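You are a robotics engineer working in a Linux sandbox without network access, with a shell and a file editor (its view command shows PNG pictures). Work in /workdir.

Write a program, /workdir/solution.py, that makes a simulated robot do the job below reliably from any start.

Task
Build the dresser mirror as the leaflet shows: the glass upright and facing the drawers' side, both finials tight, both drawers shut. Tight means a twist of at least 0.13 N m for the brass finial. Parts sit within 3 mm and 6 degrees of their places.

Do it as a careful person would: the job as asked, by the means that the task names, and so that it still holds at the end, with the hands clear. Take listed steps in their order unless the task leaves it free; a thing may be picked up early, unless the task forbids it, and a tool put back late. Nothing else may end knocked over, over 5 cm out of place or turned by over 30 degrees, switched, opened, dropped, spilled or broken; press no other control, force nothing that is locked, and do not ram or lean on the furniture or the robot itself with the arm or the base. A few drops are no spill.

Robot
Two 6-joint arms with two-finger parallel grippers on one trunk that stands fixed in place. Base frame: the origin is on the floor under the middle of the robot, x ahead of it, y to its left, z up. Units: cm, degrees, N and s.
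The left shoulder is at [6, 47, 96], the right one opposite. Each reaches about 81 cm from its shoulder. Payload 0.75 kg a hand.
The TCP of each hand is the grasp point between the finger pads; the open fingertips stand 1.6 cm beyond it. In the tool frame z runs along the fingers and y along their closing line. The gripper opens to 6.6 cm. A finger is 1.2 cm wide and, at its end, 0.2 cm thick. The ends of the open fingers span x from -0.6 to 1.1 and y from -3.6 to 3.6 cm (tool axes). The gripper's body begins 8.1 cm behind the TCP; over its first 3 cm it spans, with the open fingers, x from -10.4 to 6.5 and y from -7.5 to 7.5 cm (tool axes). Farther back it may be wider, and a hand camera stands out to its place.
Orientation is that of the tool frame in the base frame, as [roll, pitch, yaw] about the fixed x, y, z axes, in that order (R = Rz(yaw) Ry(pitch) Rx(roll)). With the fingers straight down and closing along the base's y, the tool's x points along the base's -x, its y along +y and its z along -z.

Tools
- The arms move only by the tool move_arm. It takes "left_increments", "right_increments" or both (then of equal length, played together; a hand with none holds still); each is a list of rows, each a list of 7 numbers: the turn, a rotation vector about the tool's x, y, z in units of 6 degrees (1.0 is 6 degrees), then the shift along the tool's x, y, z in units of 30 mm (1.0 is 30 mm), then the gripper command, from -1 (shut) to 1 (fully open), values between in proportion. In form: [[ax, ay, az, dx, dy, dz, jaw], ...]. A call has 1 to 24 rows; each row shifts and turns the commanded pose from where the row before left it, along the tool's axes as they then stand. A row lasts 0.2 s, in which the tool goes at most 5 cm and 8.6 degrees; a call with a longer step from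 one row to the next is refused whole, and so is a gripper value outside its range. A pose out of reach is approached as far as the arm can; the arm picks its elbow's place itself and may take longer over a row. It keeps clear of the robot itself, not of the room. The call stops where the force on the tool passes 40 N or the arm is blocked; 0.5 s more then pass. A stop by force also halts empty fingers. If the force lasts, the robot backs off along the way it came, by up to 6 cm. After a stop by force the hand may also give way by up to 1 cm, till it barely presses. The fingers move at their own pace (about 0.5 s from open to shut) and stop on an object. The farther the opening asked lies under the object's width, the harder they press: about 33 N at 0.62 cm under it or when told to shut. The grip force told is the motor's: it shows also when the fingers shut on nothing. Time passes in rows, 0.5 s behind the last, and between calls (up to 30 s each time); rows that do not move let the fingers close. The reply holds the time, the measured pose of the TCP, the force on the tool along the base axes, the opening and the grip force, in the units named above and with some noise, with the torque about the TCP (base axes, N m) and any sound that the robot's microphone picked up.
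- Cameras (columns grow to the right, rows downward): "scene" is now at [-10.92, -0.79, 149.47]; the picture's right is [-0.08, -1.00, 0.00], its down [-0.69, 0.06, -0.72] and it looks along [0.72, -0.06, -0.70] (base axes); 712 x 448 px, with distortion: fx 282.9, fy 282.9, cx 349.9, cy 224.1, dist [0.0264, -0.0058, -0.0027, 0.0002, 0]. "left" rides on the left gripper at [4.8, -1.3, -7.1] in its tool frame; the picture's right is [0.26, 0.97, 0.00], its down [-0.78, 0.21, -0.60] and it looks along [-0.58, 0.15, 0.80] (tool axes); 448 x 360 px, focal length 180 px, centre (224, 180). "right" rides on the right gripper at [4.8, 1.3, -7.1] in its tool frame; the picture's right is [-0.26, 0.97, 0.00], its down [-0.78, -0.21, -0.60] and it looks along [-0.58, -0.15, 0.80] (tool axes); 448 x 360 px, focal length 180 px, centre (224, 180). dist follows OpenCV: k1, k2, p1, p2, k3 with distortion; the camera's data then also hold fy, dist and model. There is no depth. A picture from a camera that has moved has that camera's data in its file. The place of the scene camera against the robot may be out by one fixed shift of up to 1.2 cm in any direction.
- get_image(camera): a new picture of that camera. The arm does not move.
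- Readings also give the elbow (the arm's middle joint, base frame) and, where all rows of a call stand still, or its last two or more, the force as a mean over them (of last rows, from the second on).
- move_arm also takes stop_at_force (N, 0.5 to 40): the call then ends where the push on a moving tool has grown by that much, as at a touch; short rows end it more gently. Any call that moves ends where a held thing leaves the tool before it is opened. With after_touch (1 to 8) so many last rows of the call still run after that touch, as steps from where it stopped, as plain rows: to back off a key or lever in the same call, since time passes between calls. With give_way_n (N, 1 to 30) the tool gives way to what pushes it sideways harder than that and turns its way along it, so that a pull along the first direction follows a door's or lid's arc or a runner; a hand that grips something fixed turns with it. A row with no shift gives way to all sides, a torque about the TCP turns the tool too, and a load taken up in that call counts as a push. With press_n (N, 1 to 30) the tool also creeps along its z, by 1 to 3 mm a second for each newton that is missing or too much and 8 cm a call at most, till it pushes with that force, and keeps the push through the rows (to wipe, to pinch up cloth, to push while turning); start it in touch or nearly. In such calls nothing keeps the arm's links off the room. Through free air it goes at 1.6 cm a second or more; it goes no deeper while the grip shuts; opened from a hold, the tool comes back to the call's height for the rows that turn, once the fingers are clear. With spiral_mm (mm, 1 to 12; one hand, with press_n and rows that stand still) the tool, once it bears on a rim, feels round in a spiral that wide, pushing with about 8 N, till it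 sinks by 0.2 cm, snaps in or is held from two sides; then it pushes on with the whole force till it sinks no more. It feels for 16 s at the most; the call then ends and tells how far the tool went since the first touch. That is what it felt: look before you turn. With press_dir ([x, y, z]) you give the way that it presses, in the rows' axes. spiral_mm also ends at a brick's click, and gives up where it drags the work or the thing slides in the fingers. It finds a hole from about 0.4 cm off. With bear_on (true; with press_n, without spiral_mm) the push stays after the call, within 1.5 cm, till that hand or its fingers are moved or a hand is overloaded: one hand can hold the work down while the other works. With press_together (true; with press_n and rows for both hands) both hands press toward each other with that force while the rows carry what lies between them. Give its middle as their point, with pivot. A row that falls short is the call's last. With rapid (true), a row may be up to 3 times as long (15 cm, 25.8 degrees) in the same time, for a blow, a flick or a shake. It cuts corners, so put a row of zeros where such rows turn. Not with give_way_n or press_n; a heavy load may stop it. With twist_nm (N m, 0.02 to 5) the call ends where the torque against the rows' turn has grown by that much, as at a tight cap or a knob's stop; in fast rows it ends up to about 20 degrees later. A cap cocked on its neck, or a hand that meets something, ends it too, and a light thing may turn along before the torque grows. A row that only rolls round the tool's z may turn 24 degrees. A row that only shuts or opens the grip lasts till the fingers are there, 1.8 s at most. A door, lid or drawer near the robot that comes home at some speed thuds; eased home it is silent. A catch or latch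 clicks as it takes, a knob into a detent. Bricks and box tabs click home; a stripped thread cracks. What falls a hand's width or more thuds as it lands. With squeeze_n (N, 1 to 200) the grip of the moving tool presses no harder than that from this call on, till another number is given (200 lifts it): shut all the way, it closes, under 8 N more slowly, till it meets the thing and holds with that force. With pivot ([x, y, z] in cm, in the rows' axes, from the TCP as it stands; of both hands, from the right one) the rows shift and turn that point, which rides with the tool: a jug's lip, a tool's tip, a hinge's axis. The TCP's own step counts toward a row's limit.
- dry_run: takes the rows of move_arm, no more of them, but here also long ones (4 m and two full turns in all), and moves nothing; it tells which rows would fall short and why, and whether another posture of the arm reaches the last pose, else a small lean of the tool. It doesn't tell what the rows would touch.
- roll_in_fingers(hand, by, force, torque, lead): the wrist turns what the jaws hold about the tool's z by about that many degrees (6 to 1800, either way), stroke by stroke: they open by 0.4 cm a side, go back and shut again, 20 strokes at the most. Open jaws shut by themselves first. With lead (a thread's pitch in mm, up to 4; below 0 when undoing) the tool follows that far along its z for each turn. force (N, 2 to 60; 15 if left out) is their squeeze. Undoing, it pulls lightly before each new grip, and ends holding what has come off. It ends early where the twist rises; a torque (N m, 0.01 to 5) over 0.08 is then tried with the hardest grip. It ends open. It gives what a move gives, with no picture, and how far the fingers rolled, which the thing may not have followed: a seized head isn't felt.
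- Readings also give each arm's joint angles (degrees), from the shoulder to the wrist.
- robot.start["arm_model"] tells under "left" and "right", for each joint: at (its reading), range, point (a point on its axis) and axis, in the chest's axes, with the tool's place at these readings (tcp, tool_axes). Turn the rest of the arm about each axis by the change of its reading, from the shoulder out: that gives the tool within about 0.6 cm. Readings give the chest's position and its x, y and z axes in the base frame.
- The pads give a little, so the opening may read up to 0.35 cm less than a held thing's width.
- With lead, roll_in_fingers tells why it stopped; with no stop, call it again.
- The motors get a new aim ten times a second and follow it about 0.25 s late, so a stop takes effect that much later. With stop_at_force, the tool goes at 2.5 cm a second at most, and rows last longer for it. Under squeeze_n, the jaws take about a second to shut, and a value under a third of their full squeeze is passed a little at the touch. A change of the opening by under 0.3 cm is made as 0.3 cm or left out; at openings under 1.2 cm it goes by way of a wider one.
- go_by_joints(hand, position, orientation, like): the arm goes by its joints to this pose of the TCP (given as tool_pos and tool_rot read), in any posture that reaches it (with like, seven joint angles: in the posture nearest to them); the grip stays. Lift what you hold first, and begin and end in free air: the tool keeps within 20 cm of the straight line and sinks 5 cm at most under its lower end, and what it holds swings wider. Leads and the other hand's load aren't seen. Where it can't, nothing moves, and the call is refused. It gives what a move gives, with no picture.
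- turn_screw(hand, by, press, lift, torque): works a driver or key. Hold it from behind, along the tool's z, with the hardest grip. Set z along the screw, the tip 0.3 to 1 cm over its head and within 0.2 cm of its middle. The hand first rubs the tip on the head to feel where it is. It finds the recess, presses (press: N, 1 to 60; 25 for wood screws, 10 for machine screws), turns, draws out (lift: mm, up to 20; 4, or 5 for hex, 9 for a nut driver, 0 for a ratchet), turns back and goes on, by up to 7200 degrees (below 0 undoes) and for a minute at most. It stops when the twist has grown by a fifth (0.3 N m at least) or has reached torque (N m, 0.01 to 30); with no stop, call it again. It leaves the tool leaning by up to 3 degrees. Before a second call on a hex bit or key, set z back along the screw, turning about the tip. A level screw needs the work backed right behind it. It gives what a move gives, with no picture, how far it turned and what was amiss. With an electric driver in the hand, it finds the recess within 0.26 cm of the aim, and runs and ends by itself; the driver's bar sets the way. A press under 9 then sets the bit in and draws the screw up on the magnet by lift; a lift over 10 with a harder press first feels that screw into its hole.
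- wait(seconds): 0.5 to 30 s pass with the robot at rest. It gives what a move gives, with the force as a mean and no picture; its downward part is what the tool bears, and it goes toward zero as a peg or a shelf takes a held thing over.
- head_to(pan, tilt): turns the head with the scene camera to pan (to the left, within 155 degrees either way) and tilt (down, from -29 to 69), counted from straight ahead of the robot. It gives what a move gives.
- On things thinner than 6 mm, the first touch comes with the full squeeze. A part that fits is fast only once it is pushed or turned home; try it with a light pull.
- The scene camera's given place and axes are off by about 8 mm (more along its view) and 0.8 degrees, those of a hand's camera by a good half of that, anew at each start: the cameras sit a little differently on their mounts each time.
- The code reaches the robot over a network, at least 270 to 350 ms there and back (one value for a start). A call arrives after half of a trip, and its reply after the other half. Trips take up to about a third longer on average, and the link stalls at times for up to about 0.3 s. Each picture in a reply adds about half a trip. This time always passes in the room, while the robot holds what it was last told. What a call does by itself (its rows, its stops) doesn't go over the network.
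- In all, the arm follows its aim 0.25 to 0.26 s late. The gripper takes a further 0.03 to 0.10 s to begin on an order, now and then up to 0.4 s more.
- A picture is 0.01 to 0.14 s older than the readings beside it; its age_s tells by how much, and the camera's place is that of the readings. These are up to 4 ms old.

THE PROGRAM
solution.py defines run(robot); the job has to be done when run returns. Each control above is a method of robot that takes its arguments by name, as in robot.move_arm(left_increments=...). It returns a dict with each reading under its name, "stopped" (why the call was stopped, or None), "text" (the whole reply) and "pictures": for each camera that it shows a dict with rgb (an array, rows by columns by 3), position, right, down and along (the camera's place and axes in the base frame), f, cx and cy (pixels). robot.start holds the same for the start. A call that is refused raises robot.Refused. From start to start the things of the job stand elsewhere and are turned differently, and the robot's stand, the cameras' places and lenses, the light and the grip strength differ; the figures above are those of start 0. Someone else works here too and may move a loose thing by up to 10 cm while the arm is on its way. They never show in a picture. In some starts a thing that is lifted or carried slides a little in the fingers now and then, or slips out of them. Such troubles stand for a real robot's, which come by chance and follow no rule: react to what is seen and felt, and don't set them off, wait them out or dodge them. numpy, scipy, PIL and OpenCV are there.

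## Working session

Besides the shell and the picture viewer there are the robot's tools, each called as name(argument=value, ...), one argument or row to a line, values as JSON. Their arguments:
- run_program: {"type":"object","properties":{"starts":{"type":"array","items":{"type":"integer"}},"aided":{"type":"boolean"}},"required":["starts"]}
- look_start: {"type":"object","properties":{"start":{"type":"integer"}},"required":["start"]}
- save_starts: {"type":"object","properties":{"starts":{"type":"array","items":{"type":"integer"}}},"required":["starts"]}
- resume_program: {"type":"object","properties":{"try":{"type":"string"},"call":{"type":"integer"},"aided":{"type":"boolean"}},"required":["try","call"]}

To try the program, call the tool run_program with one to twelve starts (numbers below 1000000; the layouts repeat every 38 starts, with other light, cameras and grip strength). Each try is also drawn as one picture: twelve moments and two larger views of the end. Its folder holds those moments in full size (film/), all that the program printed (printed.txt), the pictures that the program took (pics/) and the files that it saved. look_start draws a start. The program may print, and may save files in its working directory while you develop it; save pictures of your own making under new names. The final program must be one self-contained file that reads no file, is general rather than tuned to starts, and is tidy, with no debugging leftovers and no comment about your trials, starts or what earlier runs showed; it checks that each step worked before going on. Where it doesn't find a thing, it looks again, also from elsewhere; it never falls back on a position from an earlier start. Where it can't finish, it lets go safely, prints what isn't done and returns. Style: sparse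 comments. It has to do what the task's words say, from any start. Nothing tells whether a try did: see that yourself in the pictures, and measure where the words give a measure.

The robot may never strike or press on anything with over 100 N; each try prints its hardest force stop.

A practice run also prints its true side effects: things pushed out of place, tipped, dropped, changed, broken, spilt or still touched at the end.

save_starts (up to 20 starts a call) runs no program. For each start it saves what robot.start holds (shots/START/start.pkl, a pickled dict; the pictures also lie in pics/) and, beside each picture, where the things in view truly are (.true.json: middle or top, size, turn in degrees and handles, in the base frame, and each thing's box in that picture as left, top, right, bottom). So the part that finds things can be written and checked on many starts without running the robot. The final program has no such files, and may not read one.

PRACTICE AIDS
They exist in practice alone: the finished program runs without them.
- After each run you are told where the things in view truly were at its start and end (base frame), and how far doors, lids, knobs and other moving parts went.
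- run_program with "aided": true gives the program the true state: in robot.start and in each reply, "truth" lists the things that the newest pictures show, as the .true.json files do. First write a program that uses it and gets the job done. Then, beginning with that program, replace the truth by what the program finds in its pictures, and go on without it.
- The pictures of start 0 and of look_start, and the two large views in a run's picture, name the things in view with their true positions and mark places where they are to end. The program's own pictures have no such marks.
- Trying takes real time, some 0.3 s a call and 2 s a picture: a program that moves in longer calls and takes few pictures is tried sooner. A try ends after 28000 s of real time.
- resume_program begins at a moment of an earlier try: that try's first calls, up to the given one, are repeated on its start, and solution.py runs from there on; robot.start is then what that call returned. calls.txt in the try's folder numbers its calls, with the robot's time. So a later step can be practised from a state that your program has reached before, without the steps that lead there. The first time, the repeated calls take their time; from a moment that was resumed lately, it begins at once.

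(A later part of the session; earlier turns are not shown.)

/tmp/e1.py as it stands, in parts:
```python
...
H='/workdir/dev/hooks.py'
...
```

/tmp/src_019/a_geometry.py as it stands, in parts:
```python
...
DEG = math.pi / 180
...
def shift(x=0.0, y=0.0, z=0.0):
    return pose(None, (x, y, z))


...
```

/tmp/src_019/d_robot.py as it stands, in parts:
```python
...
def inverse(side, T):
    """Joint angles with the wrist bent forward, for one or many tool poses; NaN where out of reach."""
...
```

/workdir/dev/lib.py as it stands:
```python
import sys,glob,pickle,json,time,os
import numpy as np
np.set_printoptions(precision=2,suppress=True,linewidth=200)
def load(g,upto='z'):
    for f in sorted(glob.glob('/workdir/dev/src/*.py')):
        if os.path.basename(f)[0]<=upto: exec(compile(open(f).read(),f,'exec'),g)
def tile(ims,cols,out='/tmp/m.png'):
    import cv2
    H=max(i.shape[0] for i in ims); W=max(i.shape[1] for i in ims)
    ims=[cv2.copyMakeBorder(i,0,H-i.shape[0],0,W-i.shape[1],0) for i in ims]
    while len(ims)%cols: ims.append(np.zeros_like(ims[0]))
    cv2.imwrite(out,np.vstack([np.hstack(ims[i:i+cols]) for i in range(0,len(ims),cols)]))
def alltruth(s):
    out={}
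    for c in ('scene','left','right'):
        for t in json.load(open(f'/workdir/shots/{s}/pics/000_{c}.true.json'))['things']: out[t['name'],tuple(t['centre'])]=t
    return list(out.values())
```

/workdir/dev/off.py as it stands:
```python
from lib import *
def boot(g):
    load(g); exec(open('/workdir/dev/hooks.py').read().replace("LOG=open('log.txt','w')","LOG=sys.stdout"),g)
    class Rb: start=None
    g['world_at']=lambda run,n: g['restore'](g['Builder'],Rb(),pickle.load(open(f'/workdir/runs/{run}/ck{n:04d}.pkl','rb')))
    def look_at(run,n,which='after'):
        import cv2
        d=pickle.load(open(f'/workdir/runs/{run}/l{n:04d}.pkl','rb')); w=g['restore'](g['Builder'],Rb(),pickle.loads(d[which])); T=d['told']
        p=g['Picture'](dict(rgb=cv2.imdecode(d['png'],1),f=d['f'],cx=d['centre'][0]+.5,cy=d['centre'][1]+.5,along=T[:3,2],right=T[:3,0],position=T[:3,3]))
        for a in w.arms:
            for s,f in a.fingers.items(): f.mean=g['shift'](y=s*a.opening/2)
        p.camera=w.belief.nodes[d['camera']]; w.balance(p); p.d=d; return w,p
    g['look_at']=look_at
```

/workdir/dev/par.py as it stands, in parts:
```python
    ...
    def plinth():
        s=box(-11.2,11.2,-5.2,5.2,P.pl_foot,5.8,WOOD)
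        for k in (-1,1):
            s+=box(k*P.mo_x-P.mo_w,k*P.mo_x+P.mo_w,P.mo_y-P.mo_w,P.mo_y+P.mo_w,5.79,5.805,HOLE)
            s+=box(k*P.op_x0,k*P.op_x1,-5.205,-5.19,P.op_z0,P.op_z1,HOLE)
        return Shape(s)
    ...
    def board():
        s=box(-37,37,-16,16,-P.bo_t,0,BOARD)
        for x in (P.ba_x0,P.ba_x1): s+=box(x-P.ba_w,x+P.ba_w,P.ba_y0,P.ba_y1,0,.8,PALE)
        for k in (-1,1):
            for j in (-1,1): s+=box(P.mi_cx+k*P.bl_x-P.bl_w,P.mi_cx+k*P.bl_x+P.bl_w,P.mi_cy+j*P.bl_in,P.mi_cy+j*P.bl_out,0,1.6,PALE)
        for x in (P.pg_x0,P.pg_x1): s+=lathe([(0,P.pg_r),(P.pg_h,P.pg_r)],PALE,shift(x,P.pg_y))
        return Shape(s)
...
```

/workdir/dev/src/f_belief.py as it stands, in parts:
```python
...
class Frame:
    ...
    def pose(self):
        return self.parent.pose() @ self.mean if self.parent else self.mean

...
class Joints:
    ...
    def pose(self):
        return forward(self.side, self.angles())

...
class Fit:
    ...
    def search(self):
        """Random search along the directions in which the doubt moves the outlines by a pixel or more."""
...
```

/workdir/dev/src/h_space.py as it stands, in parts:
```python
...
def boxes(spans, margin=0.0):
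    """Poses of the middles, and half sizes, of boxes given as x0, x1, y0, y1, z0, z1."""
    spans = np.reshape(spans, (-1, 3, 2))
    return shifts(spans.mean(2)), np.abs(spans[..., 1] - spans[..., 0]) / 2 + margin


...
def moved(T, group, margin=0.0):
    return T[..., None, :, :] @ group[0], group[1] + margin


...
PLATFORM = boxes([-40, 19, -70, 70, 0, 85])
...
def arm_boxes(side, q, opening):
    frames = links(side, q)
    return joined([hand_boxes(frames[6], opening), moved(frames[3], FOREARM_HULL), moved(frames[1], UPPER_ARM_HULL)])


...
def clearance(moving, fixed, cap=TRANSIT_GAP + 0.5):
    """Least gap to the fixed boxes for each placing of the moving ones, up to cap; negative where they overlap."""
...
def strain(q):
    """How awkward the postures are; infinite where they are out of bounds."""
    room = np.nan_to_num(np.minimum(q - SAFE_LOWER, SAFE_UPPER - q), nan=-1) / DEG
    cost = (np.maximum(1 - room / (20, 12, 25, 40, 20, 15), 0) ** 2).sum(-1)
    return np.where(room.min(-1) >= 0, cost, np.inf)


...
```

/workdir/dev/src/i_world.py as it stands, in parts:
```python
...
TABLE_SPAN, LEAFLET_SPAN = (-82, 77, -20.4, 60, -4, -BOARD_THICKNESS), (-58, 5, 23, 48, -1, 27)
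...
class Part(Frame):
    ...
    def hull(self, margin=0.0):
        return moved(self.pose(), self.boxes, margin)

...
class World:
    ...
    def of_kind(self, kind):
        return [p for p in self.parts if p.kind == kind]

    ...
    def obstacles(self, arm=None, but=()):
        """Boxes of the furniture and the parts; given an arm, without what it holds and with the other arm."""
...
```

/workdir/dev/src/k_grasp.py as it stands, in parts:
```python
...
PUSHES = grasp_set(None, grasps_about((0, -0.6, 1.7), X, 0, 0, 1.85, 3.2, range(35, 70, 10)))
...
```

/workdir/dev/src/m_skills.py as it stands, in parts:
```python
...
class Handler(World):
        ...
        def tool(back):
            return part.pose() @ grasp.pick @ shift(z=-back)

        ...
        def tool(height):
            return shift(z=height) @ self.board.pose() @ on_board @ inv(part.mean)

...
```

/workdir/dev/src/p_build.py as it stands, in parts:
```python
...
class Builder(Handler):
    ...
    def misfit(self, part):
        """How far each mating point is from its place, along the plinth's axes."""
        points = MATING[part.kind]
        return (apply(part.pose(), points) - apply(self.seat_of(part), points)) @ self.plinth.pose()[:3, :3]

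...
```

run_program(
  starts=[2,7,13,20,26,31,0,1,3,4],
  aided=true,
)

```text
start 2: the program ran to its end; ended at 1184 s after 467 calls; force stops 0; side effects: none; picture: runs/022_start2/film.png
truly, at the start (base frame, cm): mirror plinth middle [52.0, 5.0, 77.8], turned -90.0 degrees; mirror upright middle [36.5, 29.4, 76.8], turned -57.0 degrees; trinket drawer middle [58.9, 27.2, 76.7], turned -121.0 degrees; mirror upright middle [42.5, 29.4, 76.8], turned -57.0 degrees; trinket drawer middle [34.3, -2.2, 76.7], turned 60.0 degrees; framed mirror middle [58.5, -20.0, 82.0], turned -90.0 degrees; crest rail middle [47.9, -18.6, 76.7], turned 89.0 degrees; brass finial middle [31.9, -18.8, 76.1], turned 33.0 degrees; brass finial middle [32.4, -13.3, 76.1], turned -37.0 degrees; mirror project board middle [47.0, 5.0, 75.2], turned -90.0 degrees
truly, at the end (base frame, cm): mirror plinth middle [38.7, 2.4, 77.8], turned -89.0 degrees; mirror upright middle [40.1, -6.3, 89.1], turned 90.0 degrees; trinket drawer middle [58.9, 27.2, 76.7], turned -121.0 degrees; mirror upright middle [39.7, 11.3, 89.1], turned -91.0 degrees; trinket drawer middle [32.7, 5.7, 78.1], turned -88.0 degrees; framed mirror middle [39.9, 2.5, 89.4], turned -89.0 degrees; crest rail middle [39.8, 2.5, 99.0], turned 91.0 degrees; brass finial middle [40.1, -6.3, 100.2], turned -149.0 degrees; brass finial middle [39.7, 11.3, 100.2], turned -166.0 degrees
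Trying again: the drawer is not where it was.
Trying again: no hand can push the drawer home.
Trying again: no hand can push the drawer home.
Trying again: no hand can push the drawer home.
Trying again: no hand can push the drawer home.
Trying again: no hand can push the drawer home.
Trying again: no hand can push the drawer home.
Trying again: no hand can push the drawer home.
Trying again: no hand can push the drawer home.
Trying again: no hand can push the drawer home.
Not done: drawer, drawer

start 7: the program ran to its end; ended at 1328 s after 526 calls; force stops 0; side effects: none; picture: runs/022_start7/film.png
truly, at the start (base frame, cm): mirror plinth middle [50.3, 12.8, 77.8], turned -157.0 degrees; mirror upright middle [36.5, 39.4, 76.8], turned -70.0 degrees; trinket drawer middle [60.2, 34.3, 76.7], turned 152.0 degrees; mirror upright middle [42.5, 39.4, 76.8], turned -70.0 degrees; trinket drawer middle [37.8, -3.5, 76.7], turned -90.0 degrees; framed mirror middle [58.5, -10.0, 82.0], turned -90.0 degrees; crest rail middle [47.9, -18.8, 76.7], turned 104.0 degrees; brass finial middle [31.5, -9.9, 76.1], turned -53.0 degrees; brass finial middle [32.6, 2.8, 76.1], turned 62.0 degrees; mirror project board middle [47.0, 15.0, 75.2], turned -90.0 degrees
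truly, at the end (base frame, cm): mirror plinth middle [39.7, 3.0, 77.8], turned -85.0 degrees; mirror upright middle [41.7, -5.7, 89.1], turned 94.0 degrees; trinket drawer middle [33.4, 6.0, 78.1], turned -85.0 degrees; mirror upright middle [40.1, 12.0, 89.2], turned -87.0 degrees; trinket drawer middle [47.1, -13.4, 76.7], turned 122.0 degrees; framed mirror middle [40.9, 3.1, 89.5], turned -85.0 degrees; crest rail middle [40.8, 3.1, 99.0], turned 95.0 degrees; brass finial middle [41.7, -5.7, 100.2], turned -142.0 degrees; brass finial middle [40.1, 12.0, 100.2], turned 82.0 degrees
Trying again: the finial is not where it was.
Trying again: the drawer sticks.
Trying again: no hand can push the drawer home.
Trying again: no hand can push the drawer home.
Trying again: no hand can push the drawer home.
Trying again: no hand can push the drawer home.
Trying again: no hand can push the drawer home.
Trying again: no hand can push the drawer home.
Trying again: no hand can push the drawer home.
Trying again: no hand can push the drawer home.
Not done: drawer, drawer

start 13: the program ran to its end; ended at 1084 s after 438 calls; force stops 0; side effects: none; picture: runs/022_start13/film.png
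truly, at the start (base frame, cm): mirror plinth middle [57.0, -5.0, 77.8], turned -90.0 degrees; mirror upright middle [41.5, 19.5, 76.8], turned -55.0 degrees; trinket drawer middle [63.7, 21.6, 76.7], turned 117.0 degrees; mirror upright middle [47.5, 19.5, 76.8], turned -55.0 degrees; trinket drawer middle [41.2, -20.6, 76.7], turned -108.0 degrees; framed mirror middle [63.5, -30.0, 82.0], turned -90.0 degrees; crest rail middle [54.5, -30.0, 76.7], turned -90.0 degrees; brass finial middle [40.4, -33.5, 76.1], turned -106.0 degrees; brass finial middle [36.9, -38.5, 76.1], turned -147.0 degrees; mirror project board middle [52.0, -5.0, 75.2], turned -90.0 degrees
truly, at the end (base frame, cm): mirror plinth middle [42.8, -0.8, 77.8], turned -101.0 degrees; mirror upright middle [45.6, 7.6, 89.2], turned -103.0 degrees; trinket drawer middle [63.7, 21.6, 76.7], turned 117.0 degrees; mirror upright middle [42.3, -9.7, 89.1], turned 78.0 degrees; trinket drawer middle [36.1, -3.0, 78.1], turned -101.0 degrees; framed mirror middle [43.9, -1.2, 89.5], turned -101.0 degrees; crest rail middle [44.0, -1.1, 99.0], turned -101.0 degrees; brass finial middle [42.3, -9.7, 100.2], turned -140.0 degrees; brass finial middle [45.6, 7.7, 100.2], turned 165.0 degrees
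Trying again: the finial does not screw down.
Trying again: no hand can push the drawer home.
Trying again: no hand can push the drawer home.
Trying again: no hand can push the drawer home.
Trying again: no hand can push the drawer home.
Trying again: no hand can push the drawer home.
Trying again: no hand can push the drawer home.
Trying again: no hand can push the drawer home.
Trying again: no hand can push the drawer home.
Trying again: no hand can push the drawer home.
Not done: drawer, drawer

start 20: the program ran to its end; ended at 1200 s after 526 calls; force stops 1, the hardest at 40 N; side effects: none; picture: runs/022_start20/film.png
truly, at the start (base frame, cm): mirror plinth middle [56.5, 16.5, 77.8], turned -88.0 degrees; mirror upright middle [40.2, 40.4, 76.8], turned -52.0 degrees; trinket drawer middle [63.5, 38.2, 76.7], turned 161.0 degrees; mirror upright middle [46.2, 40.6, 76.8], turned -52.0 degrees; trinket drawer middle [38.0, 14.8, 76.7], turned 168.0 degrees; framed mirror middle [63.8, -8.3, 82.0], turned -88.0 degrees; crest rail middle [54.8, -8.6, 76.7], turned -88.0 degrees; brass finial middle [41.2, -16.7, 76.1], turned -56.0 degrees; brass finial middle [38.4, -9.6, 76.1], turned -175.0 degrees; mirror project board middle [51.5, 16.3, 75.2], turned -88.0 degrees
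truly, at the end (base frame, cm): mirror plinth middle [40.3, 4.1, 77.8], turned -85.0 degrees; mirror upright middle [40.7, 13.0, 89.1], turned -87.0 degrees; trinket drawer middle [63.5, 38.2, 76.7], turned 161.0 degrees; mirror upright middle [42.3, -4.6, 89.1], turned 95.0 degrees; trinket drawer middle [34.2, 7.1, 78.1], turned -85.0 degrees; framed mirror middle [41.5, 4.3, 89.4], turned -85.0 degrees; crest rail middle [41.5, 4.3, 99.0], turned -85.0 degrees; brass finial middle [42.3, -4.6, 100.2], turned -96.0 degrees; brass finial middle [40.7, 13.0, 100.2], turned 155.0 degrees
Trying again: the left arm was stopped in row 6 (left hand): the held thing left the tool.
Trying again: the right arm was stopped in row 4 (right hand): the force on the tool passed its limit at 40 N (the readings are from after the stop).
Trying again: the right arm was stopped in row 6 (right hand): the held thing left the tool.
Trying again: no hand can push the drawer home.
Trying again: no hand can push the drawer home.
Trying again: no hand can push the drawer home.
Trying again: no hand can push the drawer home.
Trying again: no hand can push the drawer home.
Trying again: no hand can push the drawer home.
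Trying again: no hand can push the drawer home.
Not done: drawer, drawer

start 26: the program ran to its end; ended at 166 s after 30 calls; force stops 0; side effects: none; picture: runs/022_start26/film.png
truly, at the start (base frame, cm): mirror plinth middle [56.5, 14.8, 77.8], turned 88.0 degrees; mirror upright middle [42.0, 31.5, 76.8], turned -53.0 degrees; trinket drawer middle [63.9, 30.9, 76.7], turned -90.0 degrees; mirror upright middle [48.0, 31.4, 76.8], turned -53.0 degrees; trinket drawer middle [39.6, -13.7, 76.7], turned 87.0 degrees; framed mirror middle [63.6, -18.1, 82.0], turned -90.0 degrees; crest rail middle [54.6, -18.1, 76.7], turned -90.0 degrees; brass finial middle [43.1, -4.6, 76.1], turned -128.0 degrees; brass finial middle [36.7, -2.4, 76.1], turned -59.0 degrees; mirror project board middle [52.3, 6.9, 75.2], turned -90.0 degrees
truly, at the end (base frame, cm): mirror plinth middle [56.5, 14.8, 77.8], turned 88.0 degrees; mirror upright middle [42.0, 31.5, 76.8], turned -53.0 degrees; trinket drawer middle [63.9, 30.9, 76.7], turned -90.0 degrees; mirror upright middle [48.0, 31.4, 76.8], turned -53.0 degrees; trinket drawer middle [39.6, -13.7, 76.7], turned 87.0 degrees; framed mirror middle [63.6, -18.1, 82.0], turned -90.0 degrees; crest rail middle [54.6, -18.1, 76.7], turned -90.0 degrees; brass finial middle [43.1, -4.6, 76.1], turned -128.0 degrees; brass finial middle [36.7, -2.4, 76.1], turned -59.0 degrees
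Trying again: no grasp brings the drawer to its place.
Trying again: no grasp brings the drawer to its place.
Trying again: no grasp brings the drawer to its place.
Trying again: no grasp brings the drawer to its place.
Trying again: no grasp brings the drawer to its place.
Trying again: no grasp brings the drawer to its place.
Trying again: no grasp brings the drawer to its place.
Trying again: no grasp brings the drawer to its place.
Trying again: no grasp brings the drawer to its place.
Trying again: no grasp brings the drawer to its place.
Trying again: no grasp brings the drawer to its place.
Trying again: no grasp brings the drawer to its place.
Trying again: no grasp brings the drawer to its place.
Trying again: no grasp brings the drawer to its place.
Trying again: no grasp brings the drawer to its place.
Trying again: no grasp brings the drawer to its place.
Not done: mirror, upright, upright, rail, drawer, drawer, finial, finial

start 31: the program ran to its end; ended at 2115 s after 751 calls; force stops 0; side effects: none; picture: runs/022_start31/film.png
truly, at the start (base frame, cm): mirror plinth middle [50.2, 22.0, 77.8], turned -92.0 degrees; mirror upright middle [36.0, 40.2, 76.8], turned -46.0 degrees; trinket drawer middle [66.3, 15.9, 76.3], turned 129.0 degrees; mirror upright middle [42.0, 40.0, 76.8], turned -46.0 degrees; trinket drawer middle [36.4, 4.1, 76.7], turned 90.0 degrees; framed mirror middle [56.5, -9.8, 82.0], turned -92.0 degrees; crest rail middle [39.8, -4.8, 76.7], turned 8.0 degrees; brass finial middle [33.9, -16.6, 76.1], turned 113.0 degrees; brass finial middle [51.0, 0.8, 76.1], turned 3.0 degrees; mirror project board middle [45.8, 15.5, 75.2], turned -92.0 degrees
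truly, at the end (base frame, cm): mirror plinth middle [39.3, 3.5, 77.8], turned -89.0 degrees; mirror upright middle [40.3, 12.3, 89.1], turned -91.0 degrees; trinket drawer middle [66.3, 15.9, 76.3], turned 129.0 degrees; mirror upright middle [40.6, -5.2, 89.1], turned 90.0 degrees; trinket drawer middle [33.2, 6.9, 78.1], turned -89.0 degrees; framed mirror middle [40.5, 3.6, 89.4], turned -89.0 degrees; crest rail middle [40.4, 3.5, 99.0], turned -89.0 degrees; brass finial middle [40.6, -5.2, 100.2], turned -102.0 degrees; brass finial middle [40.3, 12.3, 100.2], turned 34.0 degrees
Trying again: the drawer is not in sight.
Trying again: no hand can push the drawer home.
Trying again: no hand can push the drawer home.
Trying again: no hand can push the drawer home.
Trying again: no hand can push the drawer home.
Trying again: no hand can push the drawer home.
Trying again: no hand can push the drawer home.
Trying again: no hand can push the drawer home.
Trying again: no hand can push the drawer home.
Trying again: no hand can push the drawer home.
Not done: drawer, drawer

start 0: the program ran to its end; ended at 1141 s after 497 calls; force stops 0; side effects: none; picture: runs/022_start0/film.png
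truly, at the start (base frame, cm): mirror plinth middle [55.0, 8.6, 77.8], turned 160.0 degrees; mirror upright middle [42.4, 29.5, 76.8], turned -64.0 degrees; trinket drawer middle [60.7, 24.9, 76.7], turned -80.0 degrees; mirror upright middle [48.4, 29.5, 76.8], turned -64.0 degrees; trinket drawer middle [48.7, -16.1, 76.7], turned 92.0 degrees; framed mirror middle [64.7, -19.8, 82.0], turned -90.0 degrees; crest rail middle [59.3, -26.6, 76.7], turned 91.0 degrees; brass finial middle [39.4, 9.2, 76.1], turned 47.0 degrees; brass finial middle [46.8, -8.9, 76.1], turned -115.0 degrees; mirror project board middle [53.1, 5.1, 75.2], turned -90.0 degrees
truly, at the end (base frame, cm): mirror plinth middle [40.6, -3.3, 77.8], turned -100.0 degrees; mirror upright middle [43.3, 5.2, 89.1], turned -102.0 degrees; trinket drawer middle [60.7, 24.9, 76.7], turned -80.0 degrees; mirror upright middle [40.2, -12.1, 89.1], turned 78.0 degrees; trinket drawer middle [33.8, -5.6, 78.1], turned -101.0 degrees; framed mirror middle [41.8, -3.5, 89.4], turned -100.0 degrees; crest rail middle [41.8, -3.5, 99.0], turned 80.0 degrees; brass finial middle [43.3, 5.2, 100.2], turned 31.0 degrees; brass finial middle [40.2, -12.1, 100.2], turned -110.0 degrees
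Trying again: no hand can push the drawer home.
Trying again: no hand can push the drawer home.
Trying again: no hand can push the drawer home.
Trying again: no hand can push the drawer home.
Trying again: no hand can push the drawer home.
Trying again: no hand can push the drawer home.
Trying again: no hand can push the drawer home.
Trying again: no hand can push the drawer home.
Trying again: no hand can push the drawer home.
Trying again: no hand can push the drawer home.
Not done: drawer, drawer

start 1: the program ran to its end; ended at 965 s after 408 calls; force stops 0; side effects: none; picture: runs/022_start1/film.png
truly, at the start (base frame, cm): mirror plinth middle [52.0, 0.0, 77.8], turned -90.0 degrees; mirror upright middle [36.5, 24.5, 76.8], turned -56.0 degrees; trinket drawer middle [53.8, 20.7, 76.7], turned 23.0 degrees; mirror upright middle [42.5, 24.5, 76.8], turned -56.0 degrees; trinket drawer middle [37.1, -10.8, 76.7], turned -154.0 degrees; framed mirror middle [58.5, -25.0, 82.0], turned -90.0 degrees; crest rail middle [46.6, -33.6, 76.7], turned -79.0 degrees; brass finial middle [34.4, -25.9, 76.1], turned -110.0 degrees; brass finial middle [35.9, -31.4, 76.1], turned 179.0 degrees; mirror project board middle [47.0, 0.0, 75.2], turned -90.0 degrees
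truly, at the end (base frame, cm): mirror plinth middle [39.6, 2.0, 77.8], turned -90.0 degrees; mirror upright middle [40.8, 10.8, 89.1], turned -92.0 degrees; trinket drawer middle [34.1, -1.4, 78.1], turned -90.0 degrees; mirror upright middle [40.8, -6.8, 89.1], turned 89.0 degrees; trinket drawer middle [56.7, -56.0, 75.8], turned 72.0 degrees; framed mirror middle [40.8, 2.0, 89.4], turned -90.0 degrees; crest rail middle [40.7, 1.9, 99.0], turned -90.0 degrees; brass finial middle [40.8, -6.8, 100.2], turned -100.0 degrees; brass finial middle [40.8, 10.9, 100.2], turned 160.0 degrees
Trying again: no hand can push the drawer home.
Trying again: no hand can push the drawer home.
Trying again: no hand can push the drawer home.
Trying again: no hand can push the drawer home.
Trying again: no hand can push the drawer home.
Trying again: no hand can push the drawer home.
Trying again: no hand can push the drawer home.
Trying again: no hand can push the drawer home.
Trying again: no hand can push the drawer home.
Trying again: no hand can push the drawer home.
Not done: drawer, drawer

start 3: the program ran to its end; ended at 1099 s after 430 calls; force stops 0; side effects: none; picture: runs/022_start3/film.png
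truly, at the start (base frame, cm): mirror plinth middle [57.2, 9.4, 77.8], turned -166.0 degrees; mirror upright middle [41.4, 29.5, 76.8], turned -45.0 degrees; trinket drawer middle [59.8, 28.2, 76.7], turned 58.0 degrees; mirror upright middle [47.4, 29.6, 76.8], turned -45.0 degrees; trinket drawer middle [38.2, -24.0, 76.7], turned -4.0 degrees; framed mirror middle [64.8, -19.4, 82.0], turned -88.0 degrees; crest rail middle [57.6, -10.3, 76.7], turned 74.0 degrees; brass finial middle [40.5, 6.9, 76.1], turned 105.0 degrees; brass finial middle [47.5, -22.2, 76.1], turned -29.0 degrees; mirror project board middle [52.6, 5.3, 75.2], turned -88.0 degrees
truly, at the end (base frame, cm): mirror plinth middle [42.1, 1.4, 77.8], turned -92.0 degrees; mirror upright middle [43.7, 10.1, 89.1], turned -94.0 degrees; trinket drawer middle [59.8, 28.2, 76.7], turned 58.0 degrees; mirror upright middle [43.0, -7.5, 89.1], turned 87.0 degrees; trinket drawer middle [35.5, -1.8, 78.1], turned -93.0 degrees; framed mirror middle [43.4, 1.3, 89.4], turned -92.0 degrees; crest rail middle [43.2, 1.2, 99.0], turned 88.0 degrees; brass finial middle [43.7, 10.1, 100.2], turned 23.0 degrees; brass finial middle [43.0, -7.5, 100.2], turned -103.0 degrees
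Trying again: no hand can push the drawer home.
Trying again: no hand can push the drawer home.
Trying again: no hand can push the drawer home.
Trying again: no hand can push the drawer home.
Trying again: no hand can push the drawer home.
Trying again: no hand can push the drawer home.
Trying again: no hand can push the drawer home.
Trying again: no hand can push the drawer home.
Trying again: no hand can push the drawer home.
Trying again: no hand can push the drawer home.
Not done: drawer, drawer

start 4: the program ran to its end; ended at 1183 s after 482 calls; force stops 0; side effects: none; picture: runs/022_start4/film.png
truly, at the start (base frame, cm): mirror plinth middle [52.1, -0.2, 77.8], turned -92.0 degrees; mirror upright middle [37.4, 24.7, 76.8], turned -54.0 degrees; trinket drawer middle [58.1, 24.8, 76.7], turned 105.0 degrees; mirror upright middle [43.4, 24.5, 76.8], turned -54.0 degrees; trinket drawer middle [35.4, 1.5, 76.7], turned -90.0 degrees; framed mirror middle [57.9, -25.4, 82.0], turned -92.0 degrees; crest rail middle [40.3, -22.7, 76.7], turned -172.0 degrees; brass finial middle [31.4, -30.6, 76.1], turned -2.0 degrees; brass finial middle [42.6, -10.2, 76.1], turned 88.0 degrees; mirror project board middle [47.1, -0.1, 75.2], turned -92.0 degrees
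truly, at the end (base frame, cm): mirror plinth middle [40.0, 2.5, 77.8], turned -92.0 degrees; mirror upright middle [41.7, 11.3, 89.2], turned -94.0 degrees; trinket drawer middle [34.4, -0.8, 78.1], turned -92.0 degrees; mirror upright middle [41.0, -6.4, 89.2], turned 88.0 degrees; trinket drawer middle [54.2, 14.3, 76.7], turned 102.0 degrees; framed mirror middle [41.4, 2.4, 89.5], turned -92.0 degrees; crest rail middle [41.3, 2.4, 99.0], turned 88.0 degrees; brass finial middle [41.1, -6.4, 100.3], turned -102.0 degrees; brass finial middle [41.8, 11.3, 100.3], turned -174.0 degrees
Trying again: the finial does not screw down.
Trying again: the right arm has no place to look from.
Trying again: no grasp brings the drawer to its place.
Trying again: no hand can push the drawer home.
Trying again: no hand can push the drawer home.
Trying again: no hand can push the drawer home.
Trying again: no hand can push the drawer home.
Trying again: no hand can push the drawer home.
Trying again: no hand can push the drawer home.
Trying again: no hand can push the drawer home.
Not done: drawer, drawer
```

```bash
cd /workdir/runs; for d in 022_*; do echo == $d $(grep "CHECKPOINT" $d/log.txt | tail -1); grep "TROUBLE\|Error" $d/log.txt | cut -c1-110; done
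```

```text
== 022_start0 [497] CHECKPOINT end 1141.3
[494] TROUBLE no hand can push the drawer home
[494] TROUBLE no hand can push the drawer home
[494] TROUBLE no hand can push the drawer home
[494] TROUBLE no hand can push the drawer home
[494] TROUBLE no hand can push the drawer home
[494] TROUBLE no hand can push the drawer home
[494] TROUBLE no hand can push the drawer home
[494] TROUBLE no hand can push the drawer home
[494] TROUBLE no hand can push the drawer home
[494] TROUBLE no hand can push the drawer home
== 022_start1 [408] CHECKPOINT end 964.8
[405] TROUBLE no hand can push the drawer home
[405] TROUBLE no hand can push the drawer home
[405] TROUBLE no hand can push the drawer home
[405] TROUBLE no hand can push the drawer home
[405] TROUBLE no hand can push the drawer home
[405] TROUBLE no hand can push the drawer home
[405] TROUBLE no hand can push the drawer home
[405] TROUBLE no hand can push the drawer home
[405] TROUBLE no hand can push the drawer home
[405] TROUBLE no hand can push the drawer home
== 022_start13 [438] CHECKPOINT end 1083.4
[347] TROUBLE the finial does not screw down
[435] TROUBLE no hand can push the drawer home
[435] TROUBLE no hand can push the drawer home
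[435] TROUBLE no hand can push the drawer home
[435] TROUBLE no hand can push the drawer home
[435] TROUBLE no hand can push the drawer home
[435] TROUBLE no hand can push the drawer home
[435] TROUBLE no hand can push the drawer home
[435] TROUBLE no hand can push the drawer home
[435] TROUBLE no hand can push the drawer home
== 022_start2 [467] CHECKPOINT end 1184.2
[18] TROUBLE the drawer is not where it was
[461] TROUBLE no hand can push the drawer home
[465] TROUBLE no hand can push the drawer home
[465] TROUBLE no hand can push the drawer home
[465] TROUBLE no hand can push the drawer home
[465] TROUBLE no hand can push the drawer home
[465] TROUBLE no hand can push the drawer home
[465] TROUBLE no hand can push the drawer home
[465] TROUBLE no hand can push the drawer home
[465] TROUBLE no hand can push the drawer home
== 022_start20 [526] CHECKPOINT end 1200.0
[138] TROUBLE the left arm was stopped in row 6 (left hand): the held thing left the tool
[192] TROUBLE the right arm was stopped in row 4 (right hand): the force on the tool passed its limit at 40 N 
[246] TROUBLE the right arm was stopped in row 6 (right hand): the held thing left the tool
[522] TROUBLE no hand can push the drawer home
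[522] TROUBLE no hand can push the drawer home
[522] TROUBLE no hand can push the drawer home
[522] TROUBLE no hand can push the drawer home
[522] TROUBLE no hand can push the drawer home
[522] TROUBLE no hand can push the drawer home
[522] TROUBLE no hand can push the drawer home
== 022_start26 [30] CHECKPOINT end 165.8
[28] TROUBLE no grasp brings the drawer to its place
[28] TROUBLE no grasp brings the drawer to its place
[28] TROUBLE no grasp brings the drawer to its place
[28] TROUBLE no grasp brings the drawer to its place
[28] TROUBLE no grasp brings the drawer to its place
[28] TROUBLE no grasp brings the drawer to its place
[28] TROUBLE no grasp brings the drawer to its place
[28] TROUBLE no grasp brings the drawer to its place
[28] TROUBLE no grasp brings the drawer to its place
[28] TROUBLE no grasp brings the drawer to its place
[28] TROUBLE no grasp brings the drawer to its place
[28] TROUBLE no grasp brings the drawer to its place
[28] TROUBLE no grasp brings the drawer to its place
[28] TROUBLE no grasp brings the drawer to its place
[28] TROUBLE no grasp brings the drawer to its place
[28] TROUBLE no grasp brings the drawer to its place
== 022_start3 [430] CHECKPOINT end 1098.7
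[426] TROUBLE no hand can push the drawer home
[426] TROUBLE no hand can push the drawer home
[426] TROUBLE no hand can push the drawer home
[426] TROUBLE no hand can push the drawer home
[426] TROUBLE no hand can push the drawer home
[426] TROUBLE no hand can push the drawer home
[426] TROUBLE no hand can push the drawer home
[426] TROUBLE no hand can push the drawer home
[426] TROUBLE no hand can push the drawer home
[426] TROUBLE no hand can push the drawer home
== 022_start31 [751] CHECKPOINT end 2114.5
[537] TROUBLE the drawer is not in sight
[588] TROUBLE no hand can push the drawer home
[609] TROUBLE no hand can push the drawer home
[629] TROUBLE no hand can push the drawer home
[649] TROUBLE no hand can push the drawer home
[669] TROUBLE no hand can push the drawer home
[689] TROUBLE no hand can push the drawer home
[709] TROUBLE no hand can push the drawer home
[729] TROUBLE no hand can push the drawer home
[749] TROUBLE no hand can push the drawer home
== 022_start4 [482] CHECKPOINT end 1183.3
[391] TROUBLE the finial does not screw down
[421] TROUBLE the right arm has no place to look from
[448] TROUBLE no grasp brings the drawer to its place
[479] TROUBLE no hand can push the drawer home
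[479] TROUBLE no hand can push the drawer home
[479] TROUBLE no hand can push the drawer home
[479] TROUBLE no hand can push the drawer home
[479] TROUBLE no hand can push the drawer home
[479] TROUBLE no hand can push the drawer home
[479] TROUBLE no hand can push the drawer home
== 022_start7 [526] CHECKPOINT end 1327.6
[56] TROUBLE the finial is not where it was
[460] TROUBLE the drawer sticks
[522] TROUBLE no hand can push the drawer home
[522] TROUBLE no hand can push the drawer home
[522] TROUBLE no hand can push the drawer home
[522] TROUBLE no hand can push the drawer home
[522] TROUBLE no hand can push the drawer home
[522] TROUBLE no hand can push the drawer home
[522] TROUBLE no hand can push the drawer home
[522] TROUBLE no hand can push the drawer home
```

```bash
cd /workdir/dev; ./lg 022_start1 375 405 " look \|  mv \|TROUBLE" 170 | uniq | head -30; cat > /tmp/t21.py <<'P'
import sys; sys.path.insert(0,'/workdir/dev')
from off import *
boot(globals())
for run,n in (('022_start1',405),('022_start3',426),('022_start2',465)):
    w=world_at(run,n); part=[p for p in w.of_kind('drawer') if p.fitted][0]
    out=-w.misfit(part)[0,1]; print(run,'out',out,w.plinth.pose()[:3,3])
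    fixed=w.obstacles(but=[part])
    for arm in w.arms:
        for g in range(len(PUSHES.tool)):
            Ts=np.array([w.plinth.pose()@shift(y=y)@part.seat@PUSHES.tool[g] for y in (-out-3,-out-1,0)])
            q=inverse(arm.side,Ts)
            if arm.side==1: print(arm.name,g,Ts[2,:3,2],Ts[2,:3,0],Ts[2,:3,3],strain(q),clearance(arm_boxes(arm.side,np.nan_to_num(q),3.2),fixed),np.round(q[0]/DEG))
    break
P
OMP_NUM_THREADS=1 python3 /tmp/t21.py
```

```text
[376]   sits [-0.13 -0.04 -0.55] Support(share=np.float64(0.8351836037574724), amount=np.float64(117.09999999999998), merit=np.float32(72.73104))
[379]   sits [-0.12 -0.05 -0.57] Support(share=np.float64(0.8480268681780018), amount=np.float64(119.1), merit=np.float32(92.9499))
[380]   gaze off blind 88
[384]   lined [[-0.04, 0.06, -0.13]]
[385]   lined [[-0.02, -0.06, 0.01]]
[385] CHECKPOINT lined 924.1
[386]   felt [[0.12, -8.56, -0.08]]
[388]   misfit [[-0.09, -8.67, 0.54]]
[390]   gaze off blind 88
[394]   lined [[0.05, 0.04, -0.01]]
[394] CHECKPOINT lined None
[395]   felt [[-0.06, -8.23, -0.08]]
[397]   misfit [[-0.08, -8.2, -0.03]]
[398]   felt [[-0.08, -3.64, 0.0]]
[400]   misfit [[0.0, -3.59, 0.19]]
[401]   jaw l 2.2 -> 2.18 0.1 [32.63  0.65 79.37]
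[405]   released [ 0.16 -3.48  0.04  0.89 -0.97  0.27]
[405] CHECKPOINT step None
022_start1 out 3.5092054034072993 [39.51  1.45 74.8 ]
left 0 [ 0.57 -0.01 -0.82] [ 0.82 -0.02  0.57] [32.37 -1.95 79.21] [0. 0. 0.] [-5.63 -5.64 -4.37] [ 80.  44.  82. -43.  55. -75.]
left 1 [ 0.57 -0.01 -0.82] [-0.82  0.02 -0.57] [32.86 -1.96 79.55] [0. 0. 0.] [-4.11 -2.47  0.2 ] [ 80.  44.  82. -43.  55. 104.]
left 2 [ 0.7  -0.01 -0.71] [ 0.71 -0.01  0.7 ] [32.15 -1.94 78.96] [0. 0. 0.] [-8.44 -8.44 -6.33] [ 83.  47.  83. -55.  59. -64.]
left 3 [ 0.7  -0.01 -0.71] [-0.71  0.01 -0.7 ] [32.58 -1.95 79.38] [0. 0. 0.] [-5.71 -3.71  0.25] [ 83.  46.  83. -55.  59. 115.]
left 4 [ 0.82 -0.01 -0.58] [ 0.58 -0.01  0.82] [31.98 -1.94 78.68] [0. 0. 0.] [-11.2  -11.15  -6.65] [ 86.  50.  83. -65.  64. -54.]
left 5 [ 0.82 -0.01 -0.58] [-0.58  0.01 -0.82] [32.33 -1.95 79.17] [0. 0. 0.] [-6.26 -4.26 -0.69] [ 86.  49.  83. -65.  64. 125.]
left 6 [ 0.9  -0.01 -0.43] [ 0.43 -0.01  0.9 ] [31.87 -1.94 78.38] [0.   0.   0.01] [-12.82 -10.82  -6.32] [ 88.  54.  82. -74.  70. -47.]
left 7 [ 0.9  -0.01 -0.43] [-0.43  0.01 -0.9 ] [32.12 -1.94 78.92] [0. 0. 0.] [-6.38 -4.45 -3.48] [ 88.  54.  82. -74.  70. 132.]
```

```bash
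cd /workdir/dev; cat > /tmp/t21.py <<'P'
import sys; sys.path.insert(0,'/workdir/dev')
from off import *
boot(globals())
w=world_at('022_start1',405); part=[p for p in w.of_kind('drawer') if p.fitted][0]; out=3.5
arm=w.arms[0]
for g in (0,1,3):
    Ts=np.array([w.plinth.pose()@shift(y=y)@part.seat@PUSHES.tool[g] for y in (-out-3,-out-1,0)])
    q=inverse(arm.side,Ts); H=arm_boxes(arm.side,q,3.2)
    for name,ob in [('platform',PLATFORM),('table',moved(w.board.pose(),boxes([TABLE_SPAN])))]+[(p.kind,p.hull()) for p in w.parts if p is not part]:
        c=np.array([clearance((H[0][:,k:k+1],H[1][k:k+1]),ob) for k in range(len(H[1]))])
        if c.min()<0.5: print(g,name,c.min(0),c.argmin(0))
P
OMP_NUM_THREADS=1 python3 /tmp/t21.py; python3 - <<'P'
import cv2
im=cv2.imread('/workdir/runs/022_start1/film.png'); print(im.shape)
P
```

```text
0 platform [-5.63 -5.64 -4.37] [14 14 14]
0 plinth [2.5  2.5  0.06] [0 0 0]
1 platform [-4.11 -2.47  1.7 ] [13 13 17]
1 plinth [2.5 2.5 0.2] [0 0 0]
3 platform [-5.7 -3.7  0.8] [13 13 13]
3 plinth [2.5  2.5  0.25] [0 0 0]
(1000, 1280, 3)
```

View /workdir/runs/022_start1/film.png

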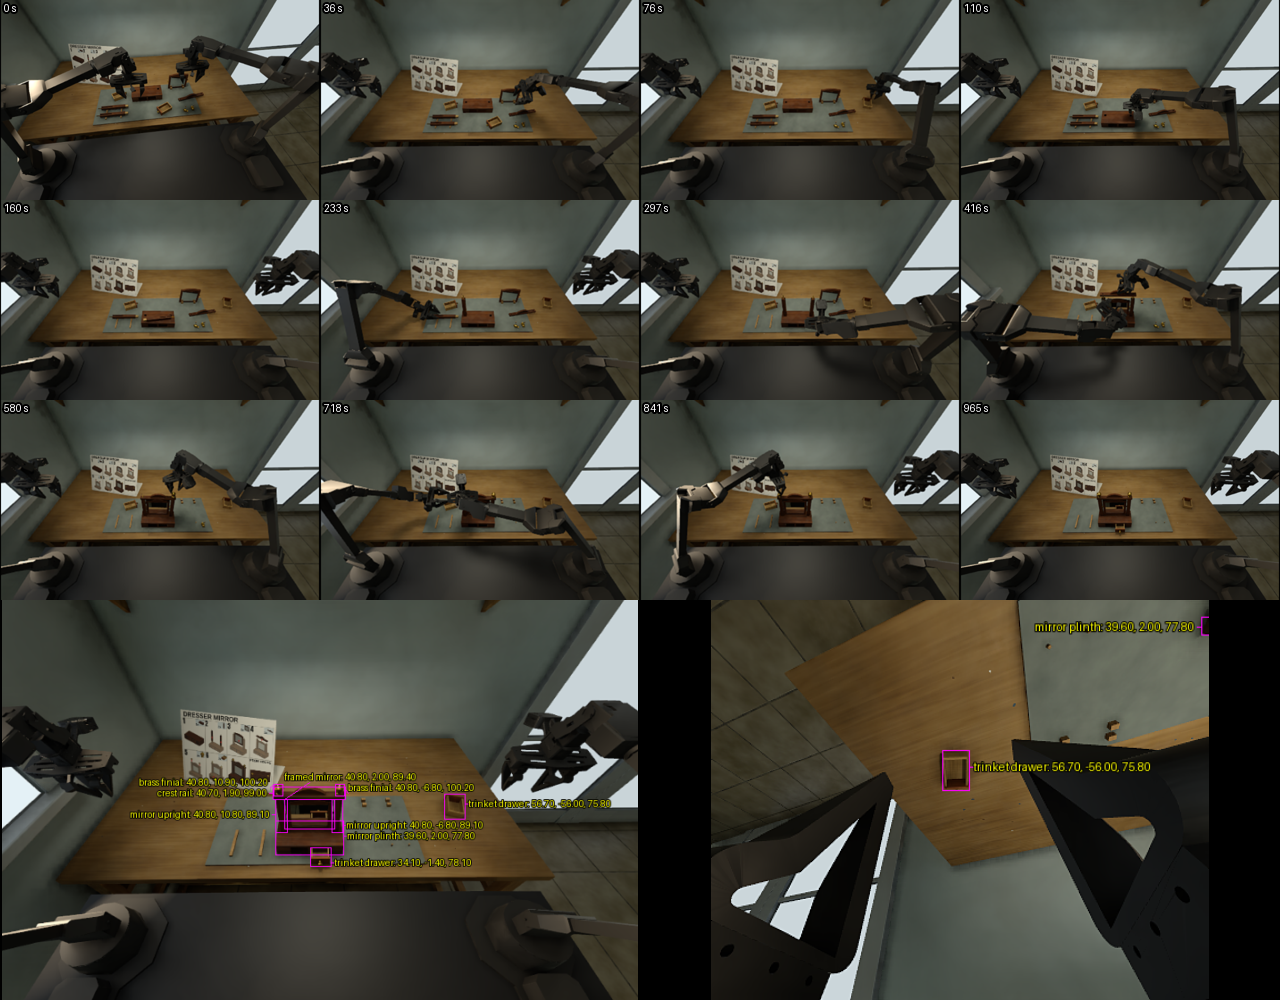

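```bash
cd /workdir/dev; cat > stat.py <<'P'
import glob,re,sys,collections
tot=collections.defaultdict(list)
for f in sorted(glob.glob(f'/workdir/runs/{sys.argv[1]}_*/log.txt')):
    kind=None; n=0; out=[]
    for l in open(f):
        m=re.search(r'\] plan (\w+) ',l)
        if m: kind=m.group(1)
        if 'CHECKPOINT lined' in l: n+=1
        if 'released' in l or ('TROUBLE' in l and n): out.append(f"{kind[:3]}{n}{'!' if 'TROUBLE' in l else ''}"); tot[kind].append(n); n=0
    print(f.split('/')[-2],' '.join(out))
P
mv stat.py tries.py; python3 tries.py 022; for s in 7 0 13; do echo == $s; awk '/plan drawer.*direct/{p=1} p' ../runs/022_start$s/log.txt | grep "plan\|felt\|misfit\|lined \[\|TROUBLE the\|gaze" | cut -c1-90 | tr -d ' ' | tr '\n' ' ' | cut -c1-1500; echo; done
```

```text
022_start0 upr1 upr1 mir1 rai1 fin3 fin1 dra3
022_start1 upr1 upr1 mir1 rai1 fin1 fin1 dra2
022_start13 upr1 upr2 mir1 rai1 fin1 fin1 dra2
022_start2 upr1 upr2 mir1 rai1 fin1 fin1 dra1
022_start20 upr1 upr1 mir1 rai1 fin1 fin1 dra6
022_start26 
022_start3 upr1 upr1 mir1 rai1 fin1 fin1 dra1
022_start31 upr1 upr1 mir1 rai1 fin1 fin1 dra1
022_start4 upr1 upr1 mir1 rai2 fin1 fin1 dra1
022_start7 upr1 upr1 mir1 rai2 fin1 fin1 dra1! dra3
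== 7
[434]plandrawerright0cost1.5take0.7direct [449]gazeoffblind88 [453]lined[[-0.32,0.4,-0.17]] [454]lined[[0.0,0.0,-0.07]] [455]felt[[-0.05,-8.24,0.16]] [457]misfit[[-0.0,-8.23,0.66]] [458]felt[[-0.39,-4.97,0.22]] [460]misfit[[-0.44,-6.88,0.64]] [460]TROUBLEthedrawersticks [470]plandrawerleft28cost1.5take0.7direct [486]gazeoffblind85 [490]lined[[0.26,0.61,0.0]] [491]lined[[-0.15,-0.04,0.01]] [492]lined[[0.0,-0.02,-0.03]] [493]felt[[0.02,-7.99,0.15]] [495]misfit[[-0.26,-8.51,-0.02]] [497]gazeoffblind85 [501]lined[[-0.01,-0.0,-0.09]] [502]felt[[0.12,-8.51,0.16]] [504]misfit[[-0.0,-8.6,0.15]] [506]gazeoffblind86 [510]lined[[0.25,0.15,0.03]] [511]lined[[0.05,-0.04,0.09]] [512]felt[[-0.01,-8.42,0.02]] [514]misfit[[-0.12,-8.02,-0.02]] [515]felt[[-0.21,-3.61,-0.03]] [517]misfit[[-0.06,-4.07,-0.02]] 

== 0
[444]plandrawerright0cost1.5take0.7direct [458]gazeoffblind80 [462]lined[[0.13,-0.2,-0.24]] [463]lined[[0.01,0.01,-0.0]] [464]felt[[-0.07,-8.58,0.11]] [466]misfit[[0.4,-8.63,-0.32]] [468]gazeoffblind81 [472]lined[[-0.09,0.1,0.05]] [473]lined[[0.06,0.05,-0.02]] [474]felt[[-0.06,-8.66,0.14]] [476]misfit[[-0.09,-8.7,0.19]] [478]gazeoffblind81 [482]lined[[-0.11,0.14,-0.02]] [483]lined[[-0.04,-0.05,0.05]] [484]felt[[0.04,-8.1,0.05]] [486]misfit[[-0.18,-7.72,0.67]] [487]felt[[-0.22,-4.04,0.46]] [489]misfit[[-0.28,-4.31,0.08]] 

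== 13
[395]plandrawerright0cost1.5take0.7direct [410]gazeoffblind79 [414]lined[[0.09,-0.12,-0.26]] [415]lined[[0.01,-0.02,0.07]] [416]felt[[-0.15,-8.53,0.19]] [418]misfit[[0.05,-8.63,0.2]] [420]gazeoffblind80 [424]lined[[-0.07,0.09,0.01]] [425]felt[[-0.02,-8.06,0.12]] [427]misfit[[0.01,-7.77,0.63]] [428]felt[[-0.17,-4.03,0.5]] [430]misfit[[-0.01,-4.15,0.39]] 
```

```bash
cd /workdir/dev; ./lg 022_start13 295 360 " look \|  mv \|CHECK\|move_arm\|anchor" 150 | sed 's/stopped in row/row/; s/(.* hand): the torque.*measured one/TQ/'; echo; ./lg 022_start4 372 395 " look \|  mv \|CHECK\|move_arm\|anchor" 220| sed 's/stopped in row/row/; s/(.* hand): the torque.*measured one/TQ/'
```

```text
[298] find finial True [(19, 0.88), (18, 0.91), (12, 0.73)] [ 36.61 -38.7   76.19]  fin err[-0.4 -0.   0.1] t90 1.4s
[300] find finial True [(41, 0.94), (38, 0.93), (4, 0.52)] [ 36.53 -38.71  76.18]  fin err[-0.5 -0.   0.1] t90 1.1s
[300] plan finial right 11 cost 1.4 take 0.6 direct
[304]   near [-0.11 -0.01  0.02]
[305]   reached [0.   0.01 0.01]
[306]   jaw r 0.0 -> 2.27 23.9 [ 36.98 -38.5   77.22]
[309]   sits [-0.05 -0.02  0.02] Support(share=np.float64(0.8902439024390244), amount=np.float64(114.8), merit=np.float32(34.343735))
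[312]   sits [-0.05 -0.02  0.04] Support(share=np.float64(0.8411458333333334), amount=np.float64(115.2), merit=np.float32(37.42537))
[313]   gaze off blind 78
[317]   lined [[-0.07, 0.01, -0.12]]
[318]   lined [[-0.01, 0.02, -0.32]]
[319]   lined [[0.0, -0.04, 0.15]]
[320]   felt [[0.08, -0.0, 0.68]]
[322]   misfit [[0.02, -0.01, 0.72]]
[323]   felt [[0.0, 0.0, 0.71]]
[325]   misfit [[-0.0, -0.04, 0.72]]
[326]   jaw r 4.6 -> 4.58 0.0 [ 40.89   5.25 101.43]
[330]   released [ 0.02 -0.    0.73  0.12 -0.25  0.06]
[335]   near [0.1  0.11 0.08]
[336]   reached [ 0.02 -0.03 -0.  ]
[337]   screw 319 None twist -0.06 2.31 [ 41.62   5.42 101.8 ]
[339]   finial [[-0.57  0.1   0.82]] 0.8857569458068464
[342]   screw 319 None twist -0.04 2.27 [ 41.9   6.  101.9]
[344]   finial [[-0.   -0.    0.73]] 1.7730531364293058
[345]   jaw l 4.8 -> 4.79 0.1 [ 41.55   6.25 104.66]
[347] TROUBLE the finial does not screw down
[349]   inspect finial Support(share=np.float64(0.8904267589388698), amount=np.float64(86.69999999999999), merit=np.float32(27.991287))
[353]   near [-0.01 -0.07  0.1 ]
[354]   reached [ 0.05 -0.05  0.03]
[355]   screw 319 None twist -0.03 2.27 [ 42.07   6.38 101.64]
[357]   finial [[0.03 0.01 0.64]] 2.65987003460012
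[360]   screw 319 None twist -0.05 2.31 [ 42.4    6.73 101.73]

[373]   finial [[-0.07 -0.02  0.51]] 3.5490104324262552
[376]   screw 320 None twist -0.04 2.29 [ 41.05  10.53 100.97]
[378]   finial [[-0.08 -0.01  0.43]] 4.43705475999089
[381]   screw 319 None twist -0.05 2.29 [ 41.22  10.84 100.97]
[383]   finial [[0.04 0.01 0.26]] 5.324094775114366
[386]   screw 253 row 20 TQ twist 0.25 2.26 [ 41.31  11.16 101.25]
[388]   finial [[0.   0.   0.18]] 6.028240545233446
[389]   jaw l 4.8 -> 4.77 0.0 [ 41.29  11.23 103.38]
[391] TROUBLE the finial does not screw down
[393]   inspect finial Support(share=np.float64(0.9003397508493771), amount=np.float64(88.3), merit=np.float32(25.234184))
```

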